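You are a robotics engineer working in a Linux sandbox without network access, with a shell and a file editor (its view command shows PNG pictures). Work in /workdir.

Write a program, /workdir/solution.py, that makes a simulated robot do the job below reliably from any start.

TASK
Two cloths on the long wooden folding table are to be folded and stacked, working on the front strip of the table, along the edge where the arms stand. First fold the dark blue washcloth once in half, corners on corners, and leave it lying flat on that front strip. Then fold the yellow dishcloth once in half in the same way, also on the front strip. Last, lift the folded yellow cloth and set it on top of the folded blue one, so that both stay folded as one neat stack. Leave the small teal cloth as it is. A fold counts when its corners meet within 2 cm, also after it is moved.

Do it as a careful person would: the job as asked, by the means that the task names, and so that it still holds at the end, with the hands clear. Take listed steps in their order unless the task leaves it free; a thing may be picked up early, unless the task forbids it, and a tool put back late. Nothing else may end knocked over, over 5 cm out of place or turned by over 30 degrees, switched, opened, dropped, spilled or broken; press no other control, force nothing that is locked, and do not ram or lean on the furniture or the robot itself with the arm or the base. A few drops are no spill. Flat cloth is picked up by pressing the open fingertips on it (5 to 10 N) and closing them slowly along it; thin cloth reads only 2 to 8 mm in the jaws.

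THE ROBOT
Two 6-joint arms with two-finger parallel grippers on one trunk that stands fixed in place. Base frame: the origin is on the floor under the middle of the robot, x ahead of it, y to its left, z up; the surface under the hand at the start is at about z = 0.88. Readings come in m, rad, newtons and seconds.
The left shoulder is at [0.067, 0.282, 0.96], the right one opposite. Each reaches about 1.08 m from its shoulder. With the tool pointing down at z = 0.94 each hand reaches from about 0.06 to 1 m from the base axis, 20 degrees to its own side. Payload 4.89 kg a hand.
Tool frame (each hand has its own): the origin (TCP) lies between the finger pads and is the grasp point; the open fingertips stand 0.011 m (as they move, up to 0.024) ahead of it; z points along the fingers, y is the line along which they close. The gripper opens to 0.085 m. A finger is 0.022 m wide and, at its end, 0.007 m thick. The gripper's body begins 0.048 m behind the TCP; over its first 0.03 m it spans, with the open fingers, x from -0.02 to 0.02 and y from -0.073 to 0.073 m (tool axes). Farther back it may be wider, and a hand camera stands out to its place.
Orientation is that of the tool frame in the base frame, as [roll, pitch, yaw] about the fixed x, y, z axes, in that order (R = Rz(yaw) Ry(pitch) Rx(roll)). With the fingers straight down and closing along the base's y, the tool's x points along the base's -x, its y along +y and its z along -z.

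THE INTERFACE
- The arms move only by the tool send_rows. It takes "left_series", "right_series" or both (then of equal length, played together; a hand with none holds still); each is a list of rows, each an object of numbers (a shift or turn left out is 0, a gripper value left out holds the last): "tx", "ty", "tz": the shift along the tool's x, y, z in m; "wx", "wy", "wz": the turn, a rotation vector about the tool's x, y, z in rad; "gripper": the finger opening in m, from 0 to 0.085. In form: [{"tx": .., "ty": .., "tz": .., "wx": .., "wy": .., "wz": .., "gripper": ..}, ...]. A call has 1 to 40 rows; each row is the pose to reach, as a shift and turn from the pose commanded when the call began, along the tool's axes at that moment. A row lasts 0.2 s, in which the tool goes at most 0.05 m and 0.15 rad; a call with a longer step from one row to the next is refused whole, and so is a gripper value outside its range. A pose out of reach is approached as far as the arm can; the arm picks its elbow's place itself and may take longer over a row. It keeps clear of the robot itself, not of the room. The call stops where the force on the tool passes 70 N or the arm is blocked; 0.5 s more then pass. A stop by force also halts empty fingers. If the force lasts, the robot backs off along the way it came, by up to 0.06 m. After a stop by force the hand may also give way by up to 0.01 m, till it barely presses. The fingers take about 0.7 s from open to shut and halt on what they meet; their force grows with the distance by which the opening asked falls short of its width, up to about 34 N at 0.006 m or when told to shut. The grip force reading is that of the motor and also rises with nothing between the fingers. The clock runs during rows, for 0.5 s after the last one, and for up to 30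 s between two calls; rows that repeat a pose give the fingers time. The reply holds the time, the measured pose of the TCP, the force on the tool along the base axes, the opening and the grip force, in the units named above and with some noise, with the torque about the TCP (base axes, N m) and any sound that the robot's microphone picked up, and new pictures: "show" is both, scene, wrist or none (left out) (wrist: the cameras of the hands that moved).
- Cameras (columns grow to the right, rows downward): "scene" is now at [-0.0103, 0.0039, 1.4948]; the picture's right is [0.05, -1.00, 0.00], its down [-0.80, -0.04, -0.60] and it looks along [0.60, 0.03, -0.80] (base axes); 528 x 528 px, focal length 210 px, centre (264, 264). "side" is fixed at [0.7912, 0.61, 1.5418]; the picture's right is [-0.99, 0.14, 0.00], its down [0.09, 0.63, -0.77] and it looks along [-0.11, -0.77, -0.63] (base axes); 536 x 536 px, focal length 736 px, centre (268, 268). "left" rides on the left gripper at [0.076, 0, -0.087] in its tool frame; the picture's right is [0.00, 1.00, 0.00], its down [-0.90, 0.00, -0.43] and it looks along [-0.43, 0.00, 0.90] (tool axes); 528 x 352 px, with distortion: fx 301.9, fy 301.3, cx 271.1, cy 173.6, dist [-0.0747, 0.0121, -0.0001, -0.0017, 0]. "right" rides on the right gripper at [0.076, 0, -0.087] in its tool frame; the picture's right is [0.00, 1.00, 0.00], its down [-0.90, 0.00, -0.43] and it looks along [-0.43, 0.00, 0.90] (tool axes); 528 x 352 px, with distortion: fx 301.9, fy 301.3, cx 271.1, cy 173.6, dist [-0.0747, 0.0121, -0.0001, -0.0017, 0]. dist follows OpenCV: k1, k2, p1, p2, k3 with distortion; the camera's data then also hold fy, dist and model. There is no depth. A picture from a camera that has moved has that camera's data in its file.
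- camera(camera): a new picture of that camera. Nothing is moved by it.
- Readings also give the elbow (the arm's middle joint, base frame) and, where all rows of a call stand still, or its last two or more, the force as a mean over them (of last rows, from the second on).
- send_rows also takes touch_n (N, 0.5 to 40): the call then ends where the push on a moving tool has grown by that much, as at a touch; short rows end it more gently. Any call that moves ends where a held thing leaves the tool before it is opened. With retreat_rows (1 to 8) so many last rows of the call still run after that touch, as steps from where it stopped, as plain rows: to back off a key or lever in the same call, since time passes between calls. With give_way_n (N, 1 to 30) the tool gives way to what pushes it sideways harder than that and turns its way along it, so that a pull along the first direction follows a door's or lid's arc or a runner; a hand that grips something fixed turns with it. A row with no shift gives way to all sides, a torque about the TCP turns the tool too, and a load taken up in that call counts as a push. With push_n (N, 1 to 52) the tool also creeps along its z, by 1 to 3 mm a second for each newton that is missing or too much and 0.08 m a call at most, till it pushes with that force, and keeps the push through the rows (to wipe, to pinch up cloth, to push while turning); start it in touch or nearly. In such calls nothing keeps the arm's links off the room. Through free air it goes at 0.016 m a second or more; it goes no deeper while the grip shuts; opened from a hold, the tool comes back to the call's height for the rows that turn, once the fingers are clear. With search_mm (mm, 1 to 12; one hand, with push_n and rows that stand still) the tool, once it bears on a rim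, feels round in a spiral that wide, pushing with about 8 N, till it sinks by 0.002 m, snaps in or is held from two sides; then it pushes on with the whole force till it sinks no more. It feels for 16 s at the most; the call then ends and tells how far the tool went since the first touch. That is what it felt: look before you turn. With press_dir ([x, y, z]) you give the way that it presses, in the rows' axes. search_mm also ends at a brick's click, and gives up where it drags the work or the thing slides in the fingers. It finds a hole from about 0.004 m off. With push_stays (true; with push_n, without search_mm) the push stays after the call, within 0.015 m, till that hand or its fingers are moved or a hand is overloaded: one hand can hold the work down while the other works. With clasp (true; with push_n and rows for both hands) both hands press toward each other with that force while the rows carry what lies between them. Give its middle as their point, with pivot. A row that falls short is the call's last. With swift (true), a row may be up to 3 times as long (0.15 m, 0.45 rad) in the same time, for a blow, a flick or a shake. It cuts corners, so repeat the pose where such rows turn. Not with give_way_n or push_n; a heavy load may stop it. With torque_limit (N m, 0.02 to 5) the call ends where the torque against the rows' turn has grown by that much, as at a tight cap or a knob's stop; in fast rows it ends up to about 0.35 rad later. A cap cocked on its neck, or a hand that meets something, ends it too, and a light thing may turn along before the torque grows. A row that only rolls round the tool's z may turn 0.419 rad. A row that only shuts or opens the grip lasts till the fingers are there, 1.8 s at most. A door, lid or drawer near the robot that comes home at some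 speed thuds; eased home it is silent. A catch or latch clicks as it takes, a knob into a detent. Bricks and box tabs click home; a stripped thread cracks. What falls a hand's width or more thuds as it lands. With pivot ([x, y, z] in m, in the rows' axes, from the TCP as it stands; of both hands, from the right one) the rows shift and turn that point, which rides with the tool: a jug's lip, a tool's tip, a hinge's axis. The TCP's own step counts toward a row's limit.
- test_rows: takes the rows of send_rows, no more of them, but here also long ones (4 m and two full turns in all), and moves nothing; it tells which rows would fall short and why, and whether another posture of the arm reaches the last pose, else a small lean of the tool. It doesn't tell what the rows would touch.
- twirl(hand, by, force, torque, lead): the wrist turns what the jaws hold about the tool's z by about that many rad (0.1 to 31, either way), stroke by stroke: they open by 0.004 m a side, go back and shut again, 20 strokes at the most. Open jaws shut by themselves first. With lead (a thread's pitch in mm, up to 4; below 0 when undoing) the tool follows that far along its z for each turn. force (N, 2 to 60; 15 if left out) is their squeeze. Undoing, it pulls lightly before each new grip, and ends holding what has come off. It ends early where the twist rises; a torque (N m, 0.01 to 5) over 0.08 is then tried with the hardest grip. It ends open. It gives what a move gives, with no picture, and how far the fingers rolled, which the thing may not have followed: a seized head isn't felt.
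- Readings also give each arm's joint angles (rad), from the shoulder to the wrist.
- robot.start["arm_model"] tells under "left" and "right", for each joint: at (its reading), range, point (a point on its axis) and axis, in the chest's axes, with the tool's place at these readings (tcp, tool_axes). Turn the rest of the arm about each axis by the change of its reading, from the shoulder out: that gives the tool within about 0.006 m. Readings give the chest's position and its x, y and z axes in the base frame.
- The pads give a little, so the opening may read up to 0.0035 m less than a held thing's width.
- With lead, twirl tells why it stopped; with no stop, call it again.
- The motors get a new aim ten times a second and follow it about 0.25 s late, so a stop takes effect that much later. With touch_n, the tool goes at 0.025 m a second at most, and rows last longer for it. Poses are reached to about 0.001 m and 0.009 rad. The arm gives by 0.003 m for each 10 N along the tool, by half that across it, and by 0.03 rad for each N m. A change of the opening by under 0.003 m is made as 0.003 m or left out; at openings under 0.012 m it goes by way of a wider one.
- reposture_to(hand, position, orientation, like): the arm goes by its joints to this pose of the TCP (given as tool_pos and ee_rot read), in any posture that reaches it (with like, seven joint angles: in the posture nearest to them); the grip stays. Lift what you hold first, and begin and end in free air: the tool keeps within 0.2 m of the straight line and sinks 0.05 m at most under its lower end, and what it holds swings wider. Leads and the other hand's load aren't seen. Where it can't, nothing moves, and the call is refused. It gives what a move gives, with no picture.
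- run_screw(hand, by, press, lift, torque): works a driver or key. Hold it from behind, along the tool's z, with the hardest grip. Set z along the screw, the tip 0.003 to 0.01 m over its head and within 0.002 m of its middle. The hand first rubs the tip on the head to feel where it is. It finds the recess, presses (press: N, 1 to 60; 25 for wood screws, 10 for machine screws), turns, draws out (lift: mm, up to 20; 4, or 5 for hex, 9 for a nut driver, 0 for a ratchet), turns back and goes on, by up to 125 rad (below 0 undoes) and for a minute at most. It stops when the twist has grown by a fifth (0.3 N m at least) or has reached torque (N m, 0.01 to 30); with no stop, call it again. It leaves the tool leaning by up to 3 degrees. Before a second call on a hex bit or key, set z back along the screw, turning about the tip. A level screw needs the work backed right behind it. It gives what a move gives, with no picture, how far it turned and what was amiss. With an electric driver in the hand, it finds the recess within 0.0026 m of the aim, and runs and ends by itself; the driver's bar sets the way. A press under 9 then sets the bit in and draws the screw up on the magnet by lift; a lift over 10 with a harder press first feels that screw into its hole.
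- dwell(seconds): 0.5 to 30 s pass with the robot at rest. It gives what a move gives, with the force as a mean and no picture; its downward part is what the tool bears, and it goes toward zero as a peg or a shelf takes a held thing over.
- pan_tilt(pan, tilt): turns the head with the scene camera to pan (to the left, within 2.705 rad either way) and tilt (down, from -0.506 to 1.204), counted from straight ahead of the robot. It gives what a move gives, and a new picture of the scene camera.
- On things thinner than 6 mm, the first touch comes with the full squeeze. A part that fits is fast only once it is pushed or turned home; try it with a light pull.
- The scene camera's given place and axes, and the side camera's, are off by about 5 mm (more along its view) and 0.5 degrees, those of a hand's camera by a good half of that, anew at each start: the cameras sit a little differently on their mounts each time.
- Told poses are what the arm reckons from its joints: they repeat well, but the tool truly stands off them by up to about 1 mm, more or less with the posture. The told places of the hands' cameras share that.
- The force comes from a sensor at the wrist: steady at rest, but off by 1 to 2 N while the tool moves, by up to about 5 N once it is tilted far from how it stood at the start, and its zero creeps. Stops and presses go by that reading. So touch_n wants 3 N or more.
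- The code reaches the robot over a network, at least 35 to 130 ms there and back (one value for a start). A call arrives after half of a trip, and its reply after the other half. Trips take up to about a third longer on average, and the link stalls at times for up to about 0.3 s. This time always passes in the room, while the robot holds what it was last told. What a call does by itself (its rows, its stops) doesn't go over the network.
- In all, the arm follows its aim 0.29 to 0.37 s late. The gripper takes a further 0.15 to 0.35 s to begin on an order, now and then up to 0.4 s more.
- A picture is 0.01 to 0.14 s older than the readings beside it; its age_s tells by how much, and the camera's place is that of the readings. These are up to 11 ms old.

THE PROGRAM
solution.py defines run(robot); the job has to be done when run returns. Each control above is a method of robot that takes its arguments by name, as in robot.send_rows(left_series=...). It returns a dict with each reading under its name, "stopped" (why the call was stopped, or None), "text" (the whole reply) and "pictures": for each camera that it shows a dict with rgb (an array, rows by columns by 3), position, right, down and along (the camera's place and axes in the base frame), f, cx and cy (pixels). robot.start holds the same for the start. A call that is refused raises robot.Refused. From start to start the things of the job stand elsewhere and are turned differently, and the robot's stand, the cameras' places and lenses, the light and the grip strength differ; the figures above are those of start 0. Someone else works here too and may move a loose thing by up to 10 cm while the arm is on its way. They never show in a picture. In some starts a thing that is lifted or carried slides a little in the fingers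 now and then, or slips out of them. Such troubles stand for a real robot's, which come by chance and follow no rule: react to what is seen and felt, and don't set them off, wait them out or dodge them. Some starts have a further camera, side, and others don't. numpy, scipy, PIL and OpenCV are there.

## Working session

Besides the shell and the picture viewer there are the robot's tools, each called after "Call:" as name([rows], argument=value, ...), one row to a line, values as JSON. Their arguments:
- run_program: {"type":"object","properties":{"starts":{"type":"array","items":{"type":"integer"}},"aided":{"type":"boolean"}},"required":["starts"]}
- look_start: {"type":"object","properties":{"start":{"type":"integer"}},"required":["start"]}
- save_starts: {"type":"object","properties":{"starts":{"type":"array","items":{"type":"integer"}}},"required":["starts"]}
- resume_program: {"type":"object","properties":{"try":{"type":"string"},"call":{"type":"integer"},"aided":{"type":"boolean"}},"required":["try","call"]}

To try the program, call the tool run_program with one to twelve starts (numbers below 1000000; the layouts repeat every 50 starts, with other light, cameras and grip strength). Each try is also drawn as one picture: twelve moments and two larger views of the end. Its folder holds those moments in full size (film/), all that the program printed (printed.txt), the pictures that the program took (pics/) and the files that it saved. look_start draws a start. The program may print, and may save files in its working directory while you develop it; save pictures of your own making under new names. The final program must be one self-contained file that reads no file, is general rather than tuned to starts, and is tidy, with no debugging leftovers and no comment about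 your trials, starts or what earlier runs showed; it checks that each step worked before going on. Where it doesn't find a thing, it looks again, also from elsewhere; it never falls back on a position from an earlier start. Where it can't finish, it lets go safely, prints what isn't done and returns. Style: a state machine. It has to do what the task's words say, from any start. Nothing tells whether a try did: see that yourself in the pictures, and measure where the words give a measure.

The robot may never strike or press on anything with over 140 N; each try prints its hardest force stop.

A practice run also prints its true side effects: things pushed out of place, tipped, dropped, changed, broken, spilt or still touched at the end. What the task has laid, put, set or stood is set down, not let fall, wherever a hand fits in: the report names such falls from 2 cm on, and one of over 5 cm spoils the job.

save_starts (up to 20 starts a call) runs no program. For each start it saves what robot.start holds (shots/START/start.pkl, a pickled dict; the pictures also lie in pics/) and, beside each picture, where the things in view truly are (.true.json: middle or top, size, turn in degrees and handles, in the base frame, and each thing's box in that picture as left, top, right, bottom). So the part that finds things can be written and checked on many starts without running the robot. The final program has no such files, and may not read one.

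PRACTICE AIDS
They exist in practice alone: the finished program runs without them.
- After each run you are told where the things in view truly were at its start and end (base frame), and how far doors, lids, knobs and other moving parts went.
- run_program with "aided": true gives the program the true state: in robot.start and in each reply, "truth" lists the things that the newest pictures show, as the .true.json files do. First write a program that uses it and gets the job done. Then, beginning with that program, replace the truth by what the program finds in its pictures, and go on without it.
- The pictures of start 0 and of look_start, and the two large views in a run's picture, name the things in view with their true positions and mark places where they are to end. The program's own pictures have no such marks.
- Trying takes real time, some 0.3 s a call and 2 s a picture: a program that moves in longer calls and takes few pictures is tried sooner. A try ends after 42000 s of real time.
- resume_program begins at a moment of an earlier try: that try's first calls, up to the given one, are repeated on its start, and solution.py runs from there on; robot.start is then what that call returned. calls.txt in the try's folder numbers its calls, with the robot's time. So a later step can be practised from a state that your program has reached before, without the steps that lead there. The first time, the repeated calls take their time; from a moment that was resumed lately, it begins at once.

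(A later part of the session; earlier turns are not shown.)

```bash
cd /workdir/dev && wc -l sol.py && cat sol.py
```

```text
685 sol.py
"""Fold the blue cloth, fold the yellow cloth, and stack the yellow one on the blue one.

Both hands work side by side. They pinch a cloth at its two far corners and lay these on the
near ones; the folded yellow cloth is carried by its crease. The head camera finds the cloths
and the free table, the hand cameras measure the corners. Pairs of points are arrays with the
left hand's row first; points on the table have z = 0, and heights are added where needed.
"""
from collections import Counter, namedtuple

import cv2
import numpy as np
from scipy.spatial.transform import Rotation

HANDS = ("left", "right")
SIDES = np.array([[1.0], [-1.0]])
AHEAD = np.array([1.0, 0.0, 0.0])
UP = np.array([0.0, 0.0, 1.0])

ARM_BASES = np.array([[0.06, 0.42, 0.0], [0.06, -0.42, 0.0]])
REACH = 0.88            # level distance from an arm's base, tool down, just over the table
TABLE = 0.88            # height of its top
TABLE_FACE = 0.038      # how far the slab's front face seems to stand out from its top edge
STRIP_DEPTH = 0.22

WIDE_OPEN = 0.085
EMPTY_GAP = 0.0012      # jaws that read less hold nothing
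BEYOND_EDGE = 0.012     # from the cloth's edge to the outer finger, before a pinch
SLIDE_FORCE = 5.0
LEAN = 0.5              # of the hands, toward where they lay the cloth down
TRIES = 4

# bite: cloth between the inner finger and the edge; inset: from the cloth's side to the finger's middle.
Pinch = namedtuple("Pinch", "bite inset force")
HEM = Pinch(0.022, 0.016, 7.0)
CREASE = Pinch(0.034, 0.02, 9.5)    # deep and firm, so that the jaws get the lower layer too

# spring: how much farther than its length a released hem falls, left and right;
# sweep: the height of the finger that smooths the hem; play: how much deeper than half a good fold may look.
Fabric = namedtuple("Fabric", "spring sweep play")
FABRICS = {"blue": Fabric((0.007, 0.007), 0.016, 0.008),
           "yellow": Fabric((-0.003, 0.002), 0.011, 0.005)}


class GiveUp(Exception):
    """The job cannot be finished."""


# ---------------------------------------------------------------- geometry

def unit(vector):
    return vector / np.linalg.norm(vector)


def spin(vector):
    return Rotation.from_rotvec(vector).as_matrix()


def heading(direction):
    return np.arctan2(direction[1], direction[0])


def fingertip(gap):
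    """How far the fingertips stand ahead of the TCP at this opening."""
    return np.sqrt(0.0575 ** 2 - (gap / 2 - 0.0055) ** 2) - 0.033


def hand_axes(ahead, lean=0.0):
    """Both tools' axes: fingers down, closing along `ahead`, cameras on the outer sides.

    A positive lean tips the hands' bodies toward `ahead`.
    """
    down = np.diag([-1.0, 1.0, -1.0])
    tip = spin(np.cross(UP, ahead) * lean)
    return np.array([tip @ spin(UP * (heading(ahead) - side * np.pi / 2)) @ down for side in (1, -1)])


class Outline:
    """A cloth's near and far pairs of corners on the table."""

    def __init__(self, near, far):
        self.near, self.far = near, far
        self.centre = (near + far).mean(axis=0) / 2
        self.across = unit(near[0] + far[0] - near[1] - far[1])
        self.ahead = np.cross(self.across, UP)
        self.depths = (far - near) @ self.ahead
        self.widths = np.array([near[0] - near[1], far[0] - far[1]]) @ self.across

    def moved(self, shift, turn):
        return Outline(*((np.array([self.near, self.far]) - self.centre) @ spin(UP * turn).T + self.centre + shift))

    def inside(self, corners, inset, back=0.0):
        """The pair of corners, drawn in from the sides and back toward the robot."""
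        return corners - SIDES * self.across * inset - self.ahead * back

    def reversed(self):
        """The same outline with near and far swapped, for work on the near edge."""
        other = Outline(self.near, self.far)
        other.near, other.far, other.ahead = self.far, self.near, -self.ahead
        return other

    def is_even(self):
        """Whether the cloth shows as a filled rectangle."""
        return self.fill > 0.82 and np.ptp(self.depths) < 0.018 and np.ptp(self.widths) < 0.018

    def rim(self):
        ring = np.array([self.near[0], self.near[1], self.far[1], self.far[0]])
        return np.linspace(ring, np.roll(ring, -1, axis=0), 8, endpoint=False).reshape(-1, 3)


# ---------------------------------------------------------------- pictures

def project(picture, points):
    """Pixel columns and rows of base-frame points; far off the picture for those out of view."""
    rays = points - picture["position"]
    depth = rays @ picture["along"]
    x, y = (rays @ picture[axis] / np.maximum(depth, 1e-3) for axis in ("right", "down"))
    r2 = np.minimum(x * x + y * y, 4.0)
    k1, k2, p1, p2, k3 = picture.get("dist", np.zeros(5))
    radial = 1 + r2 * (k1 + r2 * (k2 + r2 * k3))
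    x, y = (x * radial + 2 * p1 * x * y + p2 * (r2 + 2 * x * x),
            y * radial + p1 * (r2 + 2 * y * y) + 2 * p2 * x * y)
    pixels = np.stack([picture["cx"] + picture["f"] * x, picture["cy"] + picture.get("fy", picture["f"]) * y], -1)
    return np.where(depth[..., None] > 0.02, pixels - 0.5, -1e4).astype(np.float32)


def log_light(picture, points):
    """The logarithm of the colours that a picture shows at a grid of points."""
    return np.log(cv2.remap(picture["rgb"], project(picture, points), None, cv2.INTER_LINEAR) + 8.0)


def table_grid(centre, ahead, half_depth, half_width, cell):
    """Points on the table, with rows along `ahead` and columns from right to left."""
    rows = np.arange(-half_depth, half_depth, cell)[:, None, None]
    columns = np.arange(-half_width, half_width, cell)[None, :, None]
    return centre + rows * ahead + columns * np.cross(UP, ahead)


def colour_masks(picture, grid, height, bare):
    """Where the grid is seen, and where it shows wood, blue or yellow.

    Colours are taken relative to the grid's part `bare`, which is mostly wood, so that the
    light's colour and the shadows drop out.
    """
    pixels = project(picture, grid + UP * height)
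    seen = ((pixels >= 1) & (pixels <= np.array(picture["rgb"].shape[1::-1]) - 2)).all(axis=-1)
    light = log_light(picture, grid + UP * height)
    tints = np.dstack([light[..., 0] - light[..., 1], light[..., 1] - light[..., 2], light.mean(axis=-1)])
    tints = cv2.GaussianBlur(tints, (3, 3), 0)
    if (seen & bare).any():
        tints -= np.median(tints[seen & bare], axis=0)
    red, yellow, bright = np.moveaxis(tints, -1, 0)
    hue = yellow - 1.8 * red
    masks = {"seen": seen,
             "wood": seen & (abs(red + yellow) < 0.3) & (abs(hue) < 0.25) & (bright > -0.8),
             "blue": seen & (red + yellow < -0.78) & (hue < 0.42),
             "yellow": seen & (yellow > 0.1) & (hue > 0.25)}
    masks["table"] = masks["wood"] | grown(masks["blue"] | masks["yellow"], 2)
    return masks


def grown(mask, cells):
    return cv2.dilate(mask.astype(np.uint8), np.ones((2 * cells + 1,) * 2, np.uint8)) > 0


def largest_blob(mask, ground):
    """The largest blob of a mask that lies on `ground`, filled, and its boundary as (rows, columns)."""
    mask = cv2.morphologyEx(mask.astype(np.uint8), cv2.MORPH_OPEN, np.ones((3, 3), np.uint8))
    contours = cv2.findContours(mask, cv2.RETR_EXTERNAL, cv2.CHAIN_APPROX_NONE)[0]
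    for contour in sorted(contours, key=cv2.contourArea, reverse=True):
        blob = cv2.drawContours(np.zeros_like(mask), [contour], 0, 1, cv2.FILLED)
        if ground[grown(blob, 6) & ~grown(blob, 3)].mean() > 0.4:
            return blob > 0, (contour[:, 0, 1], contour[:, 0, 0])
    return None


def find_corner(boundary, first, second):
    """The boundary's corner that points along two square directions, from the edges next to it."""
    along = np.stack([boundary @ first, boundary @ second], axis=-1)
    tip = along[along.sum(axis=1).argmax()]
    corner = tip.copy()
    for axis in (0, 1):
        back = tip - along
        edge = (back[:, 1 - axis] > 0.004) & (back[:, 1 - axis] < 0.028) & (back[:, axis] < back[:, 1 - axis])
        if edge.any():
            corner[axis] = np.median(along[edge, axis])
    return corner[0] * first + corner[1] * second


def find_outline(masks, colour, grid, ahead):
    """The outline of the cloth of this colour, its axis the one nearest to `ahead`; None if unseen."""
    found = largest_blob(masks[colour], masks["table"])
    if found is None:
        return None
    blob, edge = found
    area = blob.sum() * np.linalg.norm(grid[1, 0] - grid[0, 0]) ** 2
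    if area < 0.006:
        return None
    boundary = grid[edge]
    _, size, angle = cv2.minAreaRect(boundary[:, :2].astype(np.float32))
    turn = (np.radians(angle) - heading(ahead) + np.pi / 4) % (np.pi / 2) - np.pi / 4
    ahead = spin(UP * turn) @ ahead
    outline = Outline(*(np.array([find_corner(boundary, end * ahead, side * np.cross(UP, ahead))
                                  for side in (1, -1)]) for end in (-1, 1)))
    outline.area, outline.fill = area, area / np.prod(size)
    outline.whole = not grown(np.pad(~masks["seen"][1:-1, 1:-1], 1, constant_values=True), 2)[edge].any()
    return outline


def hand_masks(pictures, cloth, height):
    """A fine grid around a cloth and its masks, each half from the hand camera on its side."""
    grid = table_grid(cloth.centre, cloth.ahead, 0.18, 0.18, 0.001)
    bare = ((abs((grid - cloth.centre) @ cloth.ahead) > cloth.depths.max() / 2 + 0.01)
            | (abs((grid - cloth.centre) @ cloth.across) > cloth.widths.max() / 2 + 0.01))
    left, right = (colour_masks(picture, grid, height, bare) for picture in pictures)
    on_left = np.arange(grid.shape[1]) >= grid.shape[1] // 2
    return {name: np.where(on_left, left[name], right[name]) for name in left}, grid


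def hem_setback(picture, corner, ahead, inward, height):
    """How far the upper layer's hem, a dark line, lies behind a near corner; 0 if it covers the corner."""
    steps = np.arange(0.003, 0.042, 0.001)
    strip = corner + steps[:, None, None] * ahead + np.arange(0.006, 0.014, 0.001)[:, None] * inward
    light = log_light(picture, strip + UP * height).mean(axis=(1, 2))
    drops = light[:-3] - light[3:]
    return steps[drops.argmax() + 3] if drops.max() > 0.5 else 0.0


def finger_offset(picture):
    """How far the camera truly sits beside its told place, from its view of the shut fingers."""
    light = np.log(cv2.GaussianBlur(picture["rgb"], (3, 3), 0) + 8.0)
    row, column, distance = int(picture["cy"] + 0.15 * picture["f"]), int(picture["cx"]), 0.12
    band = light[row - 10:row + 10, column - 60:column + 60]
    tint = band[..., 0] - band[..., 2]
    behind = np.median(np.hstack([tint[:, :12], tint[:, -12:]]))
    finger = abs(tint - behind) > 0.5 * abs(np.median(tint[:, 45:75]) - behind)
    columns = np.nonzero(finger.mean(axis=0) > 0.5)[0]
    if not len(columns):
        return 0.0
    middle = column - 60 + (columns[0] + columns[-1] + 1) / 2
    offset = (picture["cx"] - middle) / picture["f"] * distance
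    return offset if abs(offset) < 0.007 else 0.0


class TableMap:
    """The head camera's view of the table: the cloths, the front edge and the free wood."""

    CELL = 0.004

    def __init__(self, picture):
        self.grid = table_grid(AHEAD * 0.6, AHEAD, 0.36, 0.8, self.CELL)
        before_robot = (abs(self.grid[..., 0] - 0.65) < 0.17) & (abs(self.grid[..., 1]) < 0.6)
        self.masks = colour_masks(picture, self.grid, TABLE + 0.002, before_robot)
        top = cv2.morphologyEx(self.masks["table"].astype(np.uint8), cv2.MORPH_OPEN, np.ones((21, 9), np.uint8))
        count, labels, stats, _ = cv2.connectedComponentsWithStats(top)
        if count < 2 or stats[1:, cv2.CC_STAT_WIDTH].max() < 50:
            raise GiveUp("the table is not in view")
        top = labels == 1 + stats[1:, cv2.CC_STAT_AREA].argmax()
        columns = np.nonzero(top.any(axis=0))[0]
        edge = self.grid[top.argmax(axis=0)[columns], columns]
        normals = spin(UP * np.arange(-0.4, 0.4, 0.004)[:, None]) @ AHEAD
        offsets = edge @ normals.T
        best = np.minimum(abs(offsets - np.median(offsets, axis=0)), 0.01).sum(axis=0).argmin()
        self.ahead, self.front = normals[best], np.median(offsets[:, best]) + TABLE_FACE

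    def cloth(self, colour, ahead):
        return find_outline(self.masks, colour, self.grid, ahead)

    def plan_slide(self, colour, cloth, folded):
        """The smallest shift and turn after which both hands can work on the cloth; None if it lies well."""
        own = grown(largest_blob(self.masks[colour], self.masks["table"])[0], 2)
        free = cv2.morphologyEx((own | self.masks["wood"]).astype(np.uint8), cv2.MORPH_CLOSE, np.ones((3, 3), np.uint8))
        clearance = cv2.distanceTransform(free, cv2.DIST_L2, 5) * self.CELL

        def room(points):
            cells = np.rint((points - self.grid[0, 0])[..., :2] / self.CELL).astype(int)
            rows, columns = np.moveaxis(np.clip(cells, 0, np.array(clearance.shape) - 1), -1, 0)
            return clearance[rows, columns].min(axis=-1)

        def slack(turned, shifts):
            """The least margin of all that the cloth's place has to meet, for each shift."""
            shifts = shifts[:, None]
            pinch = turned.inside(turned.far, HEM.inset) + shifts
            crease = (turned.far if folded else (turned.near + turned.far) / 2) + shifts
            return np.min([REACH - np.linalg.norm(pinch - ARM_BASES, axis=-1).max(axis=-1),
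                           room(pinch + turned.ahead * 0.02) - 0.028,
                           ((turned.near + shifts) @ self.ahead).min(axis=-1) - self.front - 0.002,
                           self.front + STRIP_DEPTH - 0.03 - (crease @ self.ahead).max(axis=-1),
                           np.full(len(shifts), 0.1 * (0.45 - abs(heading(turned.ahead))))], axis=0)

        if slack(cloth, np.zeros((1, 3)))[0] >= 0:
            return None
        shifts = table_grid(np.zeros(3), AHEAD, 0.25, 0.25, 0.005).reshape(-1, 3)
        plans = []
        for turn in np.arange(-0.6, 0.61, 0.05):
            turned = cloth.moved(0, turn)
            margin = np.minimum(slack(turned, shifts), room(turned.rim() + shifts[:, None]) - 0.008)
            for share in (0.25, 0.5, 0.75):
                margin[room(cloth.moved(0, turn * share).rim() + share * shifts[:, None]) <= 0] = -1
            cost = np.linalg.norm(shifts, axis=1) + 0.1 * abs(turn) - 8 * np.minimum(margin, 0.014)
            plans.append((cost.min(), turn, shifts[cost.argmin()], margin[cost.argmin()]))
        _, turn, shift, margin = min(plans, key=lambda plan: plan[0])
        return (shift, turn) if margin > 0 else None


# ---------------------------------------------------------------- arms

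class Arms:
    """Moves both hands by poses in the base frame and keeps the last readings."""

    def __init__(self, robot):
        self.robot, self.reply = robot, robot.start

    def read(self, name):
        return np.array([self.reply[f"{hand}_{name}"] for hand in HANDS])

    @property
< truncated lines 319-386 >
...w the fingers out along themselves."""
        self.set_jaws(0.02)
        self.move(self.read("tool_pos") - self.axes[:, :, 2] * 0.04, self.axes, step=0.01)

    def picture(self, camera):
        return self.robot.camera(camera=camera)["pictures"][camera]


# ---------------------------------------------------------------- the job

class Job:
    """The state machine: each state is a method that returns the next one."""

    def __init__(self, robot):
        self.robot, self.arms = robot, Arms(robot)
        self.steps = ["fold blue", "fold yellow", "stack"]
        self.camera_offsets = [0.0, 0.0]
        self.cloths = {}        # each cloth's latest outline
        self.sizes = {}         # each cloth's depth and width when it lies open
        self.picked_from = None  # the outline that the folded yellow cloth had on the table
        self.slide_plan = None
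        self.extra_bite = 0.0   # grows with each pinch that misses
        self.visits = Counter()

    @property
    def colour(self):
        return "blue" if self.steps[0] == "fold blue" else "yellow"

    def run(self):
        state = self.survey
        while state:
            self.visits[state, self.steps[0]] += 1
            if self.visits[state, self.steps[0]] > TRIES * (4 if state in (self.survey, self.inspect) else 1):
                raise GiveUp(f"too many tries at '{state.__name__}'")
            state = state()

    def finish(self):
        """Set down whatever is held, let go, and take the hands clear."""
        if self.arms.holding().any():
            self.arms.place_tips(self.arms.tips * [1, 1, 0] + UP * (TABLE + 0.025), self.arms.axes)
            self.arms.let_go()
        self.park()

    # -- looking

    def park(self):
        """Lift both hands, then take them aside, clear of the head camera's view."""
        places = self.arms.read("tool_pos")
        if places[:, 2].min() < TABLE + 0.1:
            places[:, 2] = np.maximum(places[:, 2], TABLE + 0.11)
            self.arms.move(places, self.arms.axes)
        self.arms.move(np.array([0.55, 0.0, TABLE + 0.26]) + SIDES * [0, 0.22, 0], hand_axes(AHEAD))

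    def hand_pictures(self, calibrate=False):
        """Both hand cameras' pictures, with their places corrected; to calibrate, the jaws have to be shut."""
        pictures = [self.arms.picture(hand) for hand in HANDS]
        if calibrate:
            self.camera_offsets = [finger_offset(picture) for picture in pictures]
        return [{**picture, "position": picture["position"] + offset * np.array(picture["right"])}
                for picture, offset in zip(pictures, self.camera_offsets)]

    def look_at(self, colour, height=TABLE + 0.004, half_span=0.068):
        """Measure a cloth from above with the hand cameras; None if it is not near where it was last seen."""
        for _ in range(3):
            cloth = self.cloths[colour]
            self.arms.move(cloth.centre + SIDES * cloth.across * half_span + UP * (TABLE + 0.17),
                           hand_axes(cloth.ahead), 0.0, step=0.03)
            pictures = self.hand_pictures(calibrate=cloth.depths.min() > 0.15)
            masks, grid = hand_masks(pictures, cloth, height)
            seen = find_outline(masks, colour, grid, cloth.ahead)
            if seen is None:
                return None
            seen.setback = max(hem_setback(picture, corner, seen.ahead, -side * seen.across, height)
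                               for picture, corner, side in zip(pictures, seen.near, SIDES))
            self.cloths[colour] = seen
            if seen.whole and np.linalg.norm(seen.centre - cloth.centre) < 0.03:
                return seen
        return None

    def is_open(self, colour, cloth):
        depth, width = self.sizes.get(colour, (cloth.depths.mean(), cloth.widths.mean()))
        return cloth.is_even() and min(depth, width) > 0.13 and cloth.area > 0.85 * depth * width

    def is_folded(self, colour, cloth):
        """Corners meet if the cloth is half as deep and no wider, and the lower layer does not stick out."""
        if colour not in self.sizes:
            return False
        depth, width = self.sizes[colour]
        return (cloth.is_even() and cloth.depths.max() < depth / 2 + FABRICS[colour].play
                and abs(cloth.widths[0] - width) < 0.014 and cloth.area > 0.36 * depth * width
                and cloth.setback < 0.0185)

    # -- handling

    def approach(self, colour, grip):
        """Hover over the far corners and measure them once more; None if they are no longer there."""
        cloth, opening = self.cloths[colour], grip.bite + BEYOND_EDGE
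        above = cloth.inside(cloth.far, grip.inset, grip.bite - opening / 2) + UP * (TABLE + 0.085)
        self.arms.move(above, hand_axes(cloth.ahead), opening)
        masks, grid = hand_masks(self.hand_pictures(), cloth, TABLE + 0.004)
        corners = []
        for corner, side in zip(cloth.far, SIDES):
            found = largest_blob(masks[colour] & (np.linalg.norm(grid - corner, axis=-1) < 0.05), masks["table"])
            if found is None:
                return None
            corners.append(find_corner(grid[found[1]], cloth.ahead, side * cloth.across))
        if np.linalg.norm(corners - cloth.far, axis=1).max() > 0.008:
            return None
        return Outline(cloth.near, np.array(corners))

    def deepened(self, grip):
        return grip._replace(bite=grip.bite + self.extra_bite)

    def pinch(self, cloth, grip):
        """Pinch up the outline's far edge next to both corners; True if both hands have it."""
        opening = grip.bite + BEYOND_EDGE
        tips = cloth.inside(cloth.far, grip.inset, grip.bite - opening / 2) + UP * (TABLE + 0.02)
        if (self.arms.place_tips(tips, hand_axes(np.cross(cloth.across, UP)), opening)
                and self.arms.press(grip.force) and self.arms.tips[:, 2].max() < TABLE + 0.012):
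            self.arms.shut_on_cloth(-cloth.ahead, opening, grip.force)
            if self.arms.holding().all():
                return True
        self.arms.let_go()
        self.extra_bite = min(self.extra_bite + 0.003, 0.006)
        return False

    def carry(self, tips, ahead, leans):
        """Carry the cloth along a path; if a hand loses it, take it back along that path and let go."""
        start = self.arms.tips
        if self.arms.carry(tips, ahead, leans) and self.arms.holding().all():
            return True
        reached = np.linalg.norm(np.array(tips) - self.arms.tips, axis=-1).sum(axis=-1).argmin()
        self.arms.carry([*tips[:reached][::-1], start + UP * 0.005], ahead, [*leans[:reached][::-1], 0.0])
        self.arms.let_go()
        return False

    def raise_edge(self, cloth, hang):
        """Lift the pinched far edge until the cloth hangs under it; True if both hands still have it."""
        start, angles = self.arms.tips, np.linspace(0, np.pi / 2, 15)[1:]
        tips = [start - cloth.ahead * 0.7 * hang * (1 - np.cos(a)) + UP * (hang + 0.06) * np.sin(a) for a in angles]
        return self.carry(tips, np.cross(cloth.across, UP), np.zeros(len(tips)))

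    def lay_down(self, end, way, ahead, hang):
        """Trail a hanging cloth down along `way`, so that it lies flat behind the fingertips at `end`."""
        top, lean = hang + 0.03, LEAN * np.sign(way @ ahead)
        shares = np.linspace(0, 1, 19)
        tips = [end - way * (top + 0.02) * (1 - s) + UP * top * max(0.0, 1 - s / 0.92) for s in shares]
        self.arms.place_tips(tips[0] + UP * 0.01, hand_axes(ahead, 0.7 * lean))
        self.arms.carry(tips, ahead, lean * (0.7 + 0.3 * shares))
        self.arms.let_go()

    def lay_folded(self, place, height):
        """Lay the yellow cloth, which hangs by its crease, on the middle of an outline."""
        depth = self.picked_from.depths.mean()
        hang = depth - self.deepened(CREASE).bite + 0.005
        end = place.centre + SIDES * place.across * self.arms.half_span + place.ahead * (hang - depth / 2 + 0.005)
        self.lay_down(end + UP * height, place.ahead, place.ahead, hang)
        self.cloths["yellow"] = self.picked_from.moved(place.centre - self.picked_from.centre,
                                                       heading(place.ahead) - heading(self.picked_from.ahead))

    # -- states

    def survey(self):
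        """Find the cloths with the head camera, turning the head if need be, and see if they lie well."""
        self.park()
        colours = ("blue", "yellow") if self.steps[0] == "stack" else (self.colour,)
        for pan in (None, 0.0, 0.5, -0.5):
            if pan is not None:
                self.robot.pan_tilt(pan=pan, tilt=0.85)
            table = TableMap(self.arms.picture("scene"))
            found = {c: table.cloth(c, self.cloths[c].ahead if c in self.cloths else AHEAD) for c in colours}
            missing = [c for c, cloth in found.items() if cloth is None or not cloth.whole]
            if not missing:
                break
        else:
            raise GiveUp(f"the {missing[0]} cloth is not to be seen")
        self.cloths.update(found)
        for colour, cloth in found.items():
            plan = table.plan_slide(colour, cloth, folded=cloth.depths.max() < 0.13)
            if plan and self.visits[self.slide, self.steps[0]] < TRIES:
                self.slide_plan = (cloth, *plan)
                return self.slide
        return self.inspect

    def slide(self):
        """Press on the cloth's middle with one open hand and draw it to a better place."""
        cloth, shift, turn = self.slide_plan
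        hand = int(cloth.centre[1] < 0)
        goal, axes = self.arms.read("tool_pos"), self.arms.axes
        axes[hand] = hand_axes(cloth.ahead)[hand]
        opening = float(np.clip(cloth.depths.min() - 0.05, 0.02, WIDE_OPEN))
        for height, step in ((0.08, 0.04), (0.018, 0.02)):
            goal[hand] = cloth.centre + UP * (TABLE + fingertip(opening) + height)
            self.arms.move(goal, axes, opening, step, hands=(hand,))
        if self.arms.press(SLIDE_FORCE, hands=(hand,)):
            axes[hand] = spin(UP * turn) @ axes[hand]
            self.arms.move(self.arms.read("tool_pos") + shift, axes, step=0.01, hands=(hand,), push_n=SLIDE_FORCE)
        return self.survey

    def inspect(self):
        """Look closely at the cloth in work and choose by how it lies: folded, open or neither."""
        colour = self.colour
        cloth = self.look_at(colour)
        if cloth is None:
            return self.survey
        if self.is_folded(colour, cloth):
            if self.steps[0] == "stack":
                return self.grasp_crease
            self.steps.pop(0)
            self.extra_bite = 0.0
            return self.survey
        if self.steps[0] == "stack":
            self.steps.insert(0, "fold yellow")
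        if self.is_open(colour, cloth):
            self.sizes.setdefault(colour, (cloth.depths.mean(), cloth.widths.mean()))
            return self.fold
        return self.spread

    def fold(self):
        """Pinch the far corners, swing them onto the near ones, and smooth the hem out."""
        fabric, grip = FABRICS[self.colour], self.deepened(HEM)
        cloth = self.approach(self.colour, grip)
        if cloth is None or not self.pinch(cloth, grip):
            return self.survey
        start = self.arms.tips
        end = cloth.inside(cloth.near, grip.inset, -grip.bite - np.c_[list(fabric.spring)]) + UP * (TABLE + 0.018)
        shares, rise = np.linspace(0, 1, 21)[1:], 0.36 * cloth.depths.mean()
        tips = [start + (end - start) * (1 - np.cos(np.pi * s)) / 2 + UP * rise * np.sin(np.pi * s) for s in shares]
        if not self.carry(tips, cloth.ahead, -LEAN * shares):
            return self.survey
        # The pinch curls the hem back; drawing the far finger over it unrolls it.
        self.arms.set_jaws(0.02)
        shares, sink = np.linspace(0, 1, 9)[1:], 0.018 - fabric.sweep
        self.arms.carry([end - cloth.ahead * 0.045 * s - UP * sink * min(1, 2 * s) for s in shares],
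                        cloth.ahead, -LEAN * np.maximum(0, 1 - 1.3 * shares))
        self.arms.let_go()
        self.cloths[self.colour] = Outline(cloth.near, (cloth.near + cloth.far) / 2)
        return self.inspect

    def spread(self):
        """Open a cloth that lies badly: lift it by its near edge and lay it out again."""
        cloth, grip = self.cloths[self.colour].reversed(), self.deepened(HEM)
        hang = self.sizes.get(self.colour, (0.2,))[0] - grip.bite
        if self.pinch(cloth, grip):
            end = self.arms.tips + UP * 0.012
            if self.raise_edge(cloth, hang):
                self.lay_down(end, cloth.ahead, -cloth.ahead, hang)
        return self.survey

    def grasp_crease(self):
        """Pinch the folded yellow cloth at both ends of its crease and lift it."""
        grip = self.deepened(CREASE)
        cloth = self.approach("yellow", grip)
        if cloth is None or not self.pinch(cloth, grip) or not self.raise_edge(cloth, cloth.depths.mean() - grip.bite):
            return self.survey
        self.picked_from = self.cloths["yellow"]
        return self.stack

    def stack(self):
        """Carry the yellow cloth over the blue one and lay it there; if in doubt, lay it back."""
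        base = self.look_at("blue", half_span=self.arms.half_span)
        if base is not None and self.arms.holding().all():
            if self.is_folded("blue", base):
                self.lay_folded(base, TABLE + 0.022)
                return self.check_stack
            self.steps.insert(0, "fold blue")
        self.lay_folded(self.picked_from, TABLE + 0.014)
        return self.survey

    def check_stack(self):
        """The yellow cloth has to lie folded, square and in the middle on the blue one."""
        cloth, base = self.look_at("yellow", height=TABLE + 0.016), self.cloths["blue"]
        if cloth is None:
            return self.survey
        if (self.is_folded("yellow", cloth) and np.linalg.norm(cloth.centre - base.centre) < 0.025
                and abs(cloth.across @ base.ahead) < 0.2):
            self.steps.pop(0)
            return None
        return self.unstack

    def unstack(self):
        """Take the yellow cloth by the ridge that the pinch has left, clear of the blue one, and lay it back."""
        cloth = self.cloths["yellow"]
        for height in (0.06, 0.016):
            self.arms.place_tips(cloth.inside(cloth.far, CREASE.inset, 0.01) + UP * (TABLE + height),
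                                 hand_axes(cloth.ahead), 0.05)
        self.arms.set_jaws(0.0, rows=8)
        if not self.arms.holding().all():
            self.arms.let_go()
        elif self.raise_edge(cloth, cloth.depths.mean()):
            self.lay_folded(self.picked_from, TABLE + 0.014)
            return self.survey
        return self.check_stack


def run(robot):
    job = Job(robot)
    try:
        job.run()
    except (GiveUp, robot.Refused) as reason:
        print(f"Not done: {', '.join(job.steps)} ({reason}).")
    job.finish()
```

```bash
cd /workdir/dev && cat build.sh && cat var.py && cat wrap.py && cat rep2.py && ls /workdir
```

```text
#!/bin/bash
cd /workdir/dev; cat sol.py ids.py var.py wrap.py > ../solution.py; python3 -m py_compile ../solution.py
# induced troubles for testing the recovery paths
def once(key):
    if key in DEV: return False
    DEV[key]=1; log('INDUCED',key); return True
def induce(case):
    A=Arms; carry0=A.carry; pinch0=Job.pinch; look0=Job.look_at; lay0=Job.lay_folded; appr0=Job.approach; fold0=Job.fold
    def carry(self,tips,ahead,leans):
        col='yellow' if DEV.get('job') and DEV['job'].colour=='yellow' else 'blue'
        if case=='slip_'+col and DEV['state']=='fold' and len(tips)==20 and once('slip'):
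            carry0(self,tips[:11],ahead,leans[:11]); self.send({0:[{'gripper':0.03}]*3+[{'gripper':0.0}]*4}); return False
        return carry0(self,tips,ahead,leans)
    A.carry=carry
    def pinch(self,cloth,grip):
        if case=='miss' and once('miss'+DEV['state']+self.colour):
            cloth=Outline(cloth.near,cloth.far+np.array([[0.012+grip.bite],[0]])*cloth.ahead) if self.colour=='blue' else Outline(cloth.near,cloth.far+np.array([[grip.bite],[0]])*cloth.ahead)
        return pinch0(self,cloth,grip)
    Job.pinch=pinch
    def look(self,colour,*a,**k):
        DEV['job']=self
        if case=='moved' and once('moved'+DEV['state']+colour): self.cloths[colour]=self.cloths[colour].moved(np.array([0.05,0.08 if colour=='blue' else -0.07,0]),0.2)
        if case=='slip_carry' and DEV['state']=='stack' and once('slip'): self.arms.send({1:[{'gripper':0.03}]*3+[{'gripper':0.0}]*4})
        return look0(self,colour,*a,**k)
    Job.look_at=look
    def lay(self,place,height):
        if case=='offcentre' and once('off'): place=place.moved(np.array([0,-0.04,0]),0)
        return lay0(self,place,height)
    Job.lay_folded=lay
    def appr(self,colour,grip):
        r=appr0(self,colour,grip)
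        for nm,dx in(('short',0.03),('long',-0.022)):
            if r is not None and case==f'{nm}_{colour}' and DEV['state']=='fold' and once(nm): r=Outline(r.near+dx*r.ahead,r.far)
        return r
    Job.approach=appr
CASES=['slip_blue','slip_yellow','miss','moved','slip_carry','offcentre','short_blue','short_yellow','long_blue']
def pick(k,robot):
    case=CASES[k%len(CASES)]; induce(case); return dict(CASE=case)

# ===================== dev wrapper
import builtins, pickle
from PIL import Image
np.set_printoptions(precision=4, suppress=True, linewidth=200)
def log(*a):
    with open('log.txt','a') as f: builtins.print(*a,file=f)
def mm(v): return np.round(1000*np.asarray(v,float)).astype(int).tolist()
DEV=dict(n=0,state='',truth={},rec=[])
class Proxy:
    def __init__(s,r): s._r=r; s.start=r.start; s.Refused=r.Refused
    def __getattr__(s,k): return getattr(s._r,k)
    def _keep(s,o):
        for t in o.get('truth') or []:
            if t['name'] in('blue washcloth','yellow dishcloth'): DEV['truth'][t['name'].split()[0]]=t
        for cam,pic in (o.get('pictures') or {}).items():
            DEV['n']+=1; f=f"v{DEV['n']:02d}_{cam}_{DEV['state']}"
            Image.fromarray(pic['rgb']).save(f+'.png')
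            pickle.dump(dict(pic={k:v for k,v in pic.items() if k!='rgb'},truth=dict(DEV['truth']),state=DEV['state']),open(f+'.pkl','wb'))
        return o
    def camera(s,**k): return s._keep(s._r.camera(**k))
    def pan_tilt(s,**k): return s._keep(s._r.pan_tilt(**k))
    def send_rows(s,**k):
        L=s._keep(s._r.send_rows(**k))
        log(f"   [{L['clock']:.1f}] {'push' if 'push_n' in k else 'move'}",' | '.join(f"{mm(L[h+'_tool_pos'])} Fz={L[h+'_wrist_force'][2]:.1f} g={1000*L[h+'_finger_gap']:.1f} gf={L[h+'_finger_force']}" for h in HANDS),('STOP '+L['stopped']) if L['stopped'] else '')
        return L
def true_c(c):
    t=DEV['truth'].get(c); return None if t is None else np.array(t['own_corners'])
def true_gap(c):
    C=true_c(c); return None if C is None else mm(C[[3,2]]-C[[0,1]])
def note(**k): DEV['rec'].append(k); pickle.dump(DEV['rec'],open('rec.pkl','wb')); log('NOTE',k)
def hook(name):
    f=getattr(Job,name)
    def g(self,*a,**k):
        r=f(self,*a,**k); c=a[0]; C=true_c(c)
        if r is None: note(what=name,state=DEV['state'],colour=c,found=False)
        else:
            d=dict(what=name,state=DEV['state'],colour=c,depths=mm(r.depths),widths=mm(r.widths),near=mm(r.near[:,:2]),far=mm(r.far[:,:2]),setback=mm(getattr(r,'setback',0)),fill=round(float(getattr(r,'fill',0)),3),area=round(float(getattr(r,'area',0)/np.prod(self.sizes.get(c,1))),3),size=mm(self.sizes.get(c,0)),off=np.round(1000*np.array(self.camera_offsets),1).tolist())
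            if C is not None: d.update(true=mm(C),gap=true_gap(c),top=DEV['truth'][c]['top_z'],centre=mm(DEV['truth'][c]['centre']))
            note(**d)
        return r
    setattr(Job,name,g)
for n_ in('look_at','approach'): hook(n_)
def hook_state(name):
    f=getattr(Job,name)
    def g(self):
        DEV['state']=name; log('STATE',name,self.steps[:1]); return f(self)
    g.__name__=name; setattr(Job,name,g)
_src=[k for k,v in vars(Job).items() if callable(v)]
for n_ in _src[_src.index('survey'):]: hook_state(n_)
_run=run
def run(robot):
    k=start_id(robot); v=pick(k,robot); globals().update(v); note(what='variant',id=k,**v)
    (globals().get('resumed') or _run)(Proxy(robot))
import sys,glob,pickle,re,numpy as np
rows=[]
for d in sorted(glob.glob(f'/workdir/runs/{sys.argv[1]}*')):
    R=pickle.load(open(d+'/rec.pkl','rb')); v={k:x for k,x in R[0].items() if k not in('what','id')}
    f=[r for r in R if r.get('what')=='look_at' and r['colour']=='yellow' and r['state']=='inspect' and 'depths' in r and max(r['depths'])<150]
    s=[r for r in R if r.get('state')=='check_stack' and 'depths' in r]
    b=[r for r in R if r.get('what')=='look_at' and r['colour']=='blue' and 'gap' in r]
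    p=[r for r in R if r.get('what')=='pinched']
    L=open(d+'/log.txt').read(); st=L.split('STATE stack')[-1]; g=re.findall(r'g=(-?[\d.]+) gf=\S+ \|.*g=(-?[\d.]+)',st)
    n=lambda G:np.linalg.norm(G,axis=1).round().astype(int).tolist()
    o=f"{list(v.values())} {d.split('start')[-1]:>3} blue {n(b[-1]['gap']) if b else ''}"
    if f and 'gap' in f[0]: o+=f" fold {f[0]['gap']}"
    if p: M=np.array(p[-1]['moved']); o+=f" pinch bot {M[[0,1],0].tolist()} top {M[[3,2],0].tolist()} jaws {p[-1]['jaws']}"
    if g: o+=f" >{g[0][0]}/{g[0][1]}"
    if s and 'gap' in s[-1]: o+=f" stack {s[-1]['gap']} {n(s[-1]['gap'])} D{s[-1]['depths']} top {s[-1]['top']}"
    rows.append((o+' '+open(d+'/printed.txt').read().strip()[:60]).replace(', ',','))
print('\n'.join(sorted(rows)))
__pycache__
dev
pics
runs
shots
solution.py
start0
summ.py
```

```bash
cd /workdir/dev && sed -n 305,395p sol.py; cat ids.py | head -30; ls /workdir/runs | tail -30
```

```text
# ---------------------------------------------------------------- arms

class Arms:
    """Moves both hands by poses in the base frame and keeps the last readings."""

    def __init__(self, robot):
        self.robot, self.reply = robot, robot.start

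    def read(self, name):
        return np.array([self.reply[f"{hand}_{name}"] for hand in HANDS])

    @property
    def axes(self):
        return Rotation.from_euler("xyz", self.read("ee_rot")).as_matrix()

    @property
    def tips(self):
        return self.read("tool_pos") + self.axes[:, :, 2] * fingertip(self.read("finger_gap"))[:, None]

    @property
    def half_span(self):
        return np.linalg.norm(np.diff(self.tips, axis=0)) / 2

    def send(self, rows, **options):
        """Play rows, given by the hand's index; True if they ran to their end."""
        self.reply = self.robot.send_rows(**{f"{HANDS[i]}_series": series for i, series in rows.items()}, **options)
        return not self.reply["stopped"]

    def follow(self, poses, gap=None, hands=(0, 1), **options):
        """Go through (TCP pair, axes pair) poses, one to a row."""
        places, axes = self.read("tool_pos"), self.axes
        rows = {i: [] for i in hands}
        for goal, goal_axes in poses:
            for i in hands:
                step = [*(axes[i].T @ (goal[i] - places[i])), *Rotation.from_matrix(axes[i].T @ goal_axes[i]).as_rotvec()]
                row = dict(zip(("tx", "ty", "tz", "wx", "wy", "wz"), map(float, step)))
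                rows[i].append(row if gap is None else {**row, "gripper": gap})
        return self.send(rows, **options)

    def move(self, goal, goal_axes, gap=None, step=0.04, **options):
        """Go straight to a pose of both TCPs."""
        places, axes = self.read("tool_pos"), self.axes
        turns = Rotation.from_matrix(goal_axes @ axes.transpose(0, 2, 1)).as_rotvec()
        count = int(max(np.linalg.norm(goal - places, axis=1).max() / step, np.linalg.norm(turns, axis=1).max() / 0.12)) + 1
        shares = np.linspace(0, 1, min(count, 40) + 1)[1:]
        return self.follow([(places + (goal - places) * s, spin(turns * s) @ axes) for s in shares], gap, **options)

    def carry(self, tips, ahead, leans):
        """Lead the fingertips along a path while the hands lean."""
        axes = [hand_axes(ahead, lean) for lean in leans]
        return self.follow([(pair - both[:, :, 2] * fingertip(0.004), both) for pair, both in zip(tips, axes)])

    def place_tips(self, tips, axes, gap=None):
        return self.move(tips - axes[:, :, 2] * fingertip(gap or 0.004), axes, gap, step=0.02)

    def press(self, force, hands=(0, 1)):
        """Creep down until the fingertips bear on something."""
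        for _ in range(6):
            self.send({i: [{}] * 5 for i in hands}, push_n=force)
            if (self.read("wrist_force")[list(hands), 2] > force - 2.5).all():
                return True
        return False

    def shut_on_cloth(self, toward, opening, force):
        """Shut the pressed jaws slowly, so that the finger on the side `toward` stays where it is."""
        signs = np.sign(self.axes[:, :, 1] @ toward)
        gaps = np.linspace(opening, 0.015, 5)[1:]
        self.send({i: [{"gripper": gap, "ty": signs[i] * (opening - gap) / 2} for gap in gaps] for i in (0, 1)}, push_n=force)
        self.send({i: [{"gripper": 0.0, "ty": signs[i] * shift} for shift in (0.002, 0.004, 0.005, 0.005, 0.005)]
                   for i in (0, 1)}, push_n=force)

    def holding(self):
        gaps = self.read("finger_gap")
        return (gaps > EMPTY_GAP) & (gaps < 0.015)

    def set_jaws(self, gap, rows=2):
        self.send({i: [{"gripper": gap}] * rows for i in (0, 1)})

    def let_go(self):
        """Open a little and draw the fingers out along themselves."""
        self.set_jaws(0.02)
        self.move(self.read("tool_pos") - self.axes[:, :, 2] * 0.04, self.axes, step=0.01)

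    def picture(self, camera):
        return self.robot.camera(camera=camera)["pictures"][camera]


# ---------------------------------------------------------------- the job

class Job:
    """The state machine: each state is a method that returns the next one."""
IDS={0: [0.6321, 0.3157, 1.1281, 0.5874, -0.2362, 1.0955], 1: [0.6283, 0.3877, 1.1506, 0.5434, -0.1386, 1.12], 2: [0.5783, 0.2816, 1.1721, 0.6827, -0.3068, 1.0645], 3: [0.5128, 0.2267, 1.1687, 0.6282, -0.3159, 1.1117], 4: [0.4805, 0.2879, 1.1638, 0.5698, -0.1759, 1.1175], 5: [0.6493, 0.2022, 1.0811, 0.5316, -0.1768, 1.108], 6: [0.5079, 0.2371, 1.1638, 0.5233, -0.203, 1.1489], 7: [0.5213, 0.2061, 1.1032, 0.6165, -0.2359, 1.0814], 8: [0.675, 0.394, 1.0944, 0.5362, -0.1632, 1.17], 9: [0.6311, 0.336, 1.1268, 0.527, -0.1911, 1.1335], 10: [0.564, 0.261, 1.1506, 0.5377, -0.2966, 1.1132], 11: [0.4866, 0.2786, 1.1523, 0.6136, -0.2683, 1.1442], 12: [0.6575, 0.29, 1.0982, 0.5149, -0.2216, 1.1572], 13: [0.6119, 0.2891, 1.1271, 0.4981, -0.2561, 1.1502], 14: [0.6253, 0.2988, 1.076, 0.5204, -0.2093, 1.1719], 15: [0.5983, 0.2321, 1.1543, 0.6315, -0.2522, 1.1238], 16: [0.5842, 0.248, 1.1677, 0.5326, -0.1736, 1.1104], 17: [0.5344, 0.169, 1.1717, 0.6155, -0.2406, 1.0638], 18: [0.5414, 0.1445, 1.1076, 0.5614, -0.256, 1.1223], 19: [0.5281, 0.188, 1.17, 0.5944, -0.2421, 1.1105]}
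def start_id(robot):
    v=np.array(list(robot.start['left_tool_pos'])+list(robot.start['right_tool_pos']))
    return min(IDS,key=lambda k:np.linalg.norm(np.array(IDS[k])-v))
013_start67
013_start68
013_start69
014_start15
014_start16
014_start17
014_start18
014_start19
014_start56
014_start66
014_start67
014_start68
014_start69
015_start101
015_start102
015_start103
015_start104
015_start105
015_start106
015_start107
015_start108
016_start0
016_start1
016_start2
016_start3
016_start4
016_start5
016_start6
016_start7
016_start8
```

View /workdir/start0/pics/000_side.png

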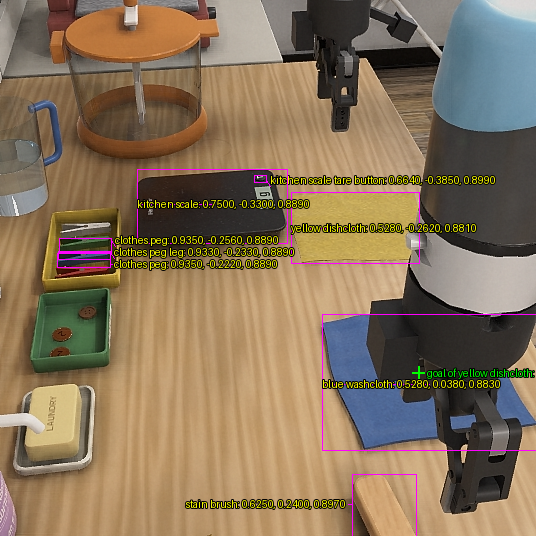

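```bash
cd /workdir/runs; ls 016_start4 016_start4/film; grep -v '^NOTE' 016_start4/log.txt | cut -c1-200 | sed -n 1,200p | grep -n STATE; cat 016_start4/printed.txt
```

```text
016_start4:
calls.txt
film
film.png
log.txt
pics
printed.txt
rec.pkl
solution.py
v01_scene_survey.pkl
v01_scene_survey.png
v02_left_inspect.pkl
v02_left_inspect.png
v03_right_inspect.pkl
v03_right_inspect.png
v04_left_fold.pkl
v04_left_fold.png
v05_right_fold.pkl
v05_right_fold.png
v06_left_inspect.pkl
v06_left_inspect.png
v07_right_inspect.pkl
v07_right_inspect.png
v08_scene_survey.pkl
v08_scene_survey.png
v09_scene_survey.pkl
v09_scene_survey.png
v10_left_inspect.pkl
v10_left_inspect.png
v11_right_inspect.pkl
v11_right_inspect.png
v12_left_fold.pkl
v12_left_fold.png
v13_right_fold.pkl
v13_right_fold.png
v14_left_inspect.pkl
v14_left_inspect.png
v15_right_inspect.pkl
v15_right_inspect.png
v16_scene_survey.pkl
v16_scene_survey.png
v17_left_inspect.pkl
v17_left_inspect.png
v18_right_inspect.pkl
v18_right_inspect.png
v19_left_grasp_crease.pkl
v19_left_grasp_crease.png
v20_right_grasp_crease.pkl
v20_right_grasp_crease.png
v21_left_stack.pkl
v21_left_stack.png
v22_right_stack.pkl
v22_right_stack.png
v23_scene_survey.pkl
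v23_scene_survey.png
v24_left_inspect.pkl
v24_left_inspect.png
v25_right_inspect.pkl
v25_right_inspect.png
v26_scene_survey.pkl
v26_scene_survey.png
v27_left_inspect.pkl
v27_left_inspect.png
v28_right_inspect.pkl
v28_right_inspect.png
v29_scene_survey.pkl
v29_scene_survey.png
v30_left_inspect.pkl
v30_left_inspect.png
v31_right_inspect.pkl
v31_right_inspect.png
v32_scene_survey.pkl
v32_scene_survey.png
v33_left_inspect.pkl
v33_left_inspect.png
v34_right_inspect.pkl
v34_right_inspect.png
v35_scene_survey.pkl
v35_scene_survey.png
v36_left_inspect.pkl
v36_left_inspect.png
v37_right_inspect.pkl
v37_right_inspect.png

016_start4/film:
00_0s.png
01_16s.png
02_31s.png
03_43s.png
04_57s.png
05_75s.png
06_88s.png
07_109s.png
08_123s.png
09_136s.png
10_152s.png
11_169s.png
1:STATE survey ['fold blue']
3:STATE inspect ['fold blue']
5:STATE fold ['fold blue']
17:STATE inspect ['fold blue']
19:STATE survey ['fold yellow']
21:STATE slide ['fold yellow']
28:STATE survey ['fold yellow']
31:STATE inspect ['fold yellow']
33:STATE fold ['fold yellow']
45:STATE inspect ['fold yellow']
47:STATE survey ['stack']
49:STATE inspect ['stack']
51:STATE grasp_crease ['stack']
59:STATE stack ['stack']
67:STATE survey ['stack']
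70:STATE inspect ['stack']
72:STATE spread ['fold yellow']
76:STATE survey ['fold yellow']
78:STATE inspect ['fold yellow']
80:STATE spread ['fold yellow']
84:STATE survey ['fold yellow']
86:STATE inspect ['fold yellow']
88:STATE spread ['fold yellow']
92:STATE survey ['fold yellow']
94:STATE inspect ['fold yellow']
96:STATE spread ['fold yellow']
100:STATE survey ['fold yellow']
102:STATE inspect ['fold yellow']
Not done: fold yellow, stack (too many tries at 'spread').
```

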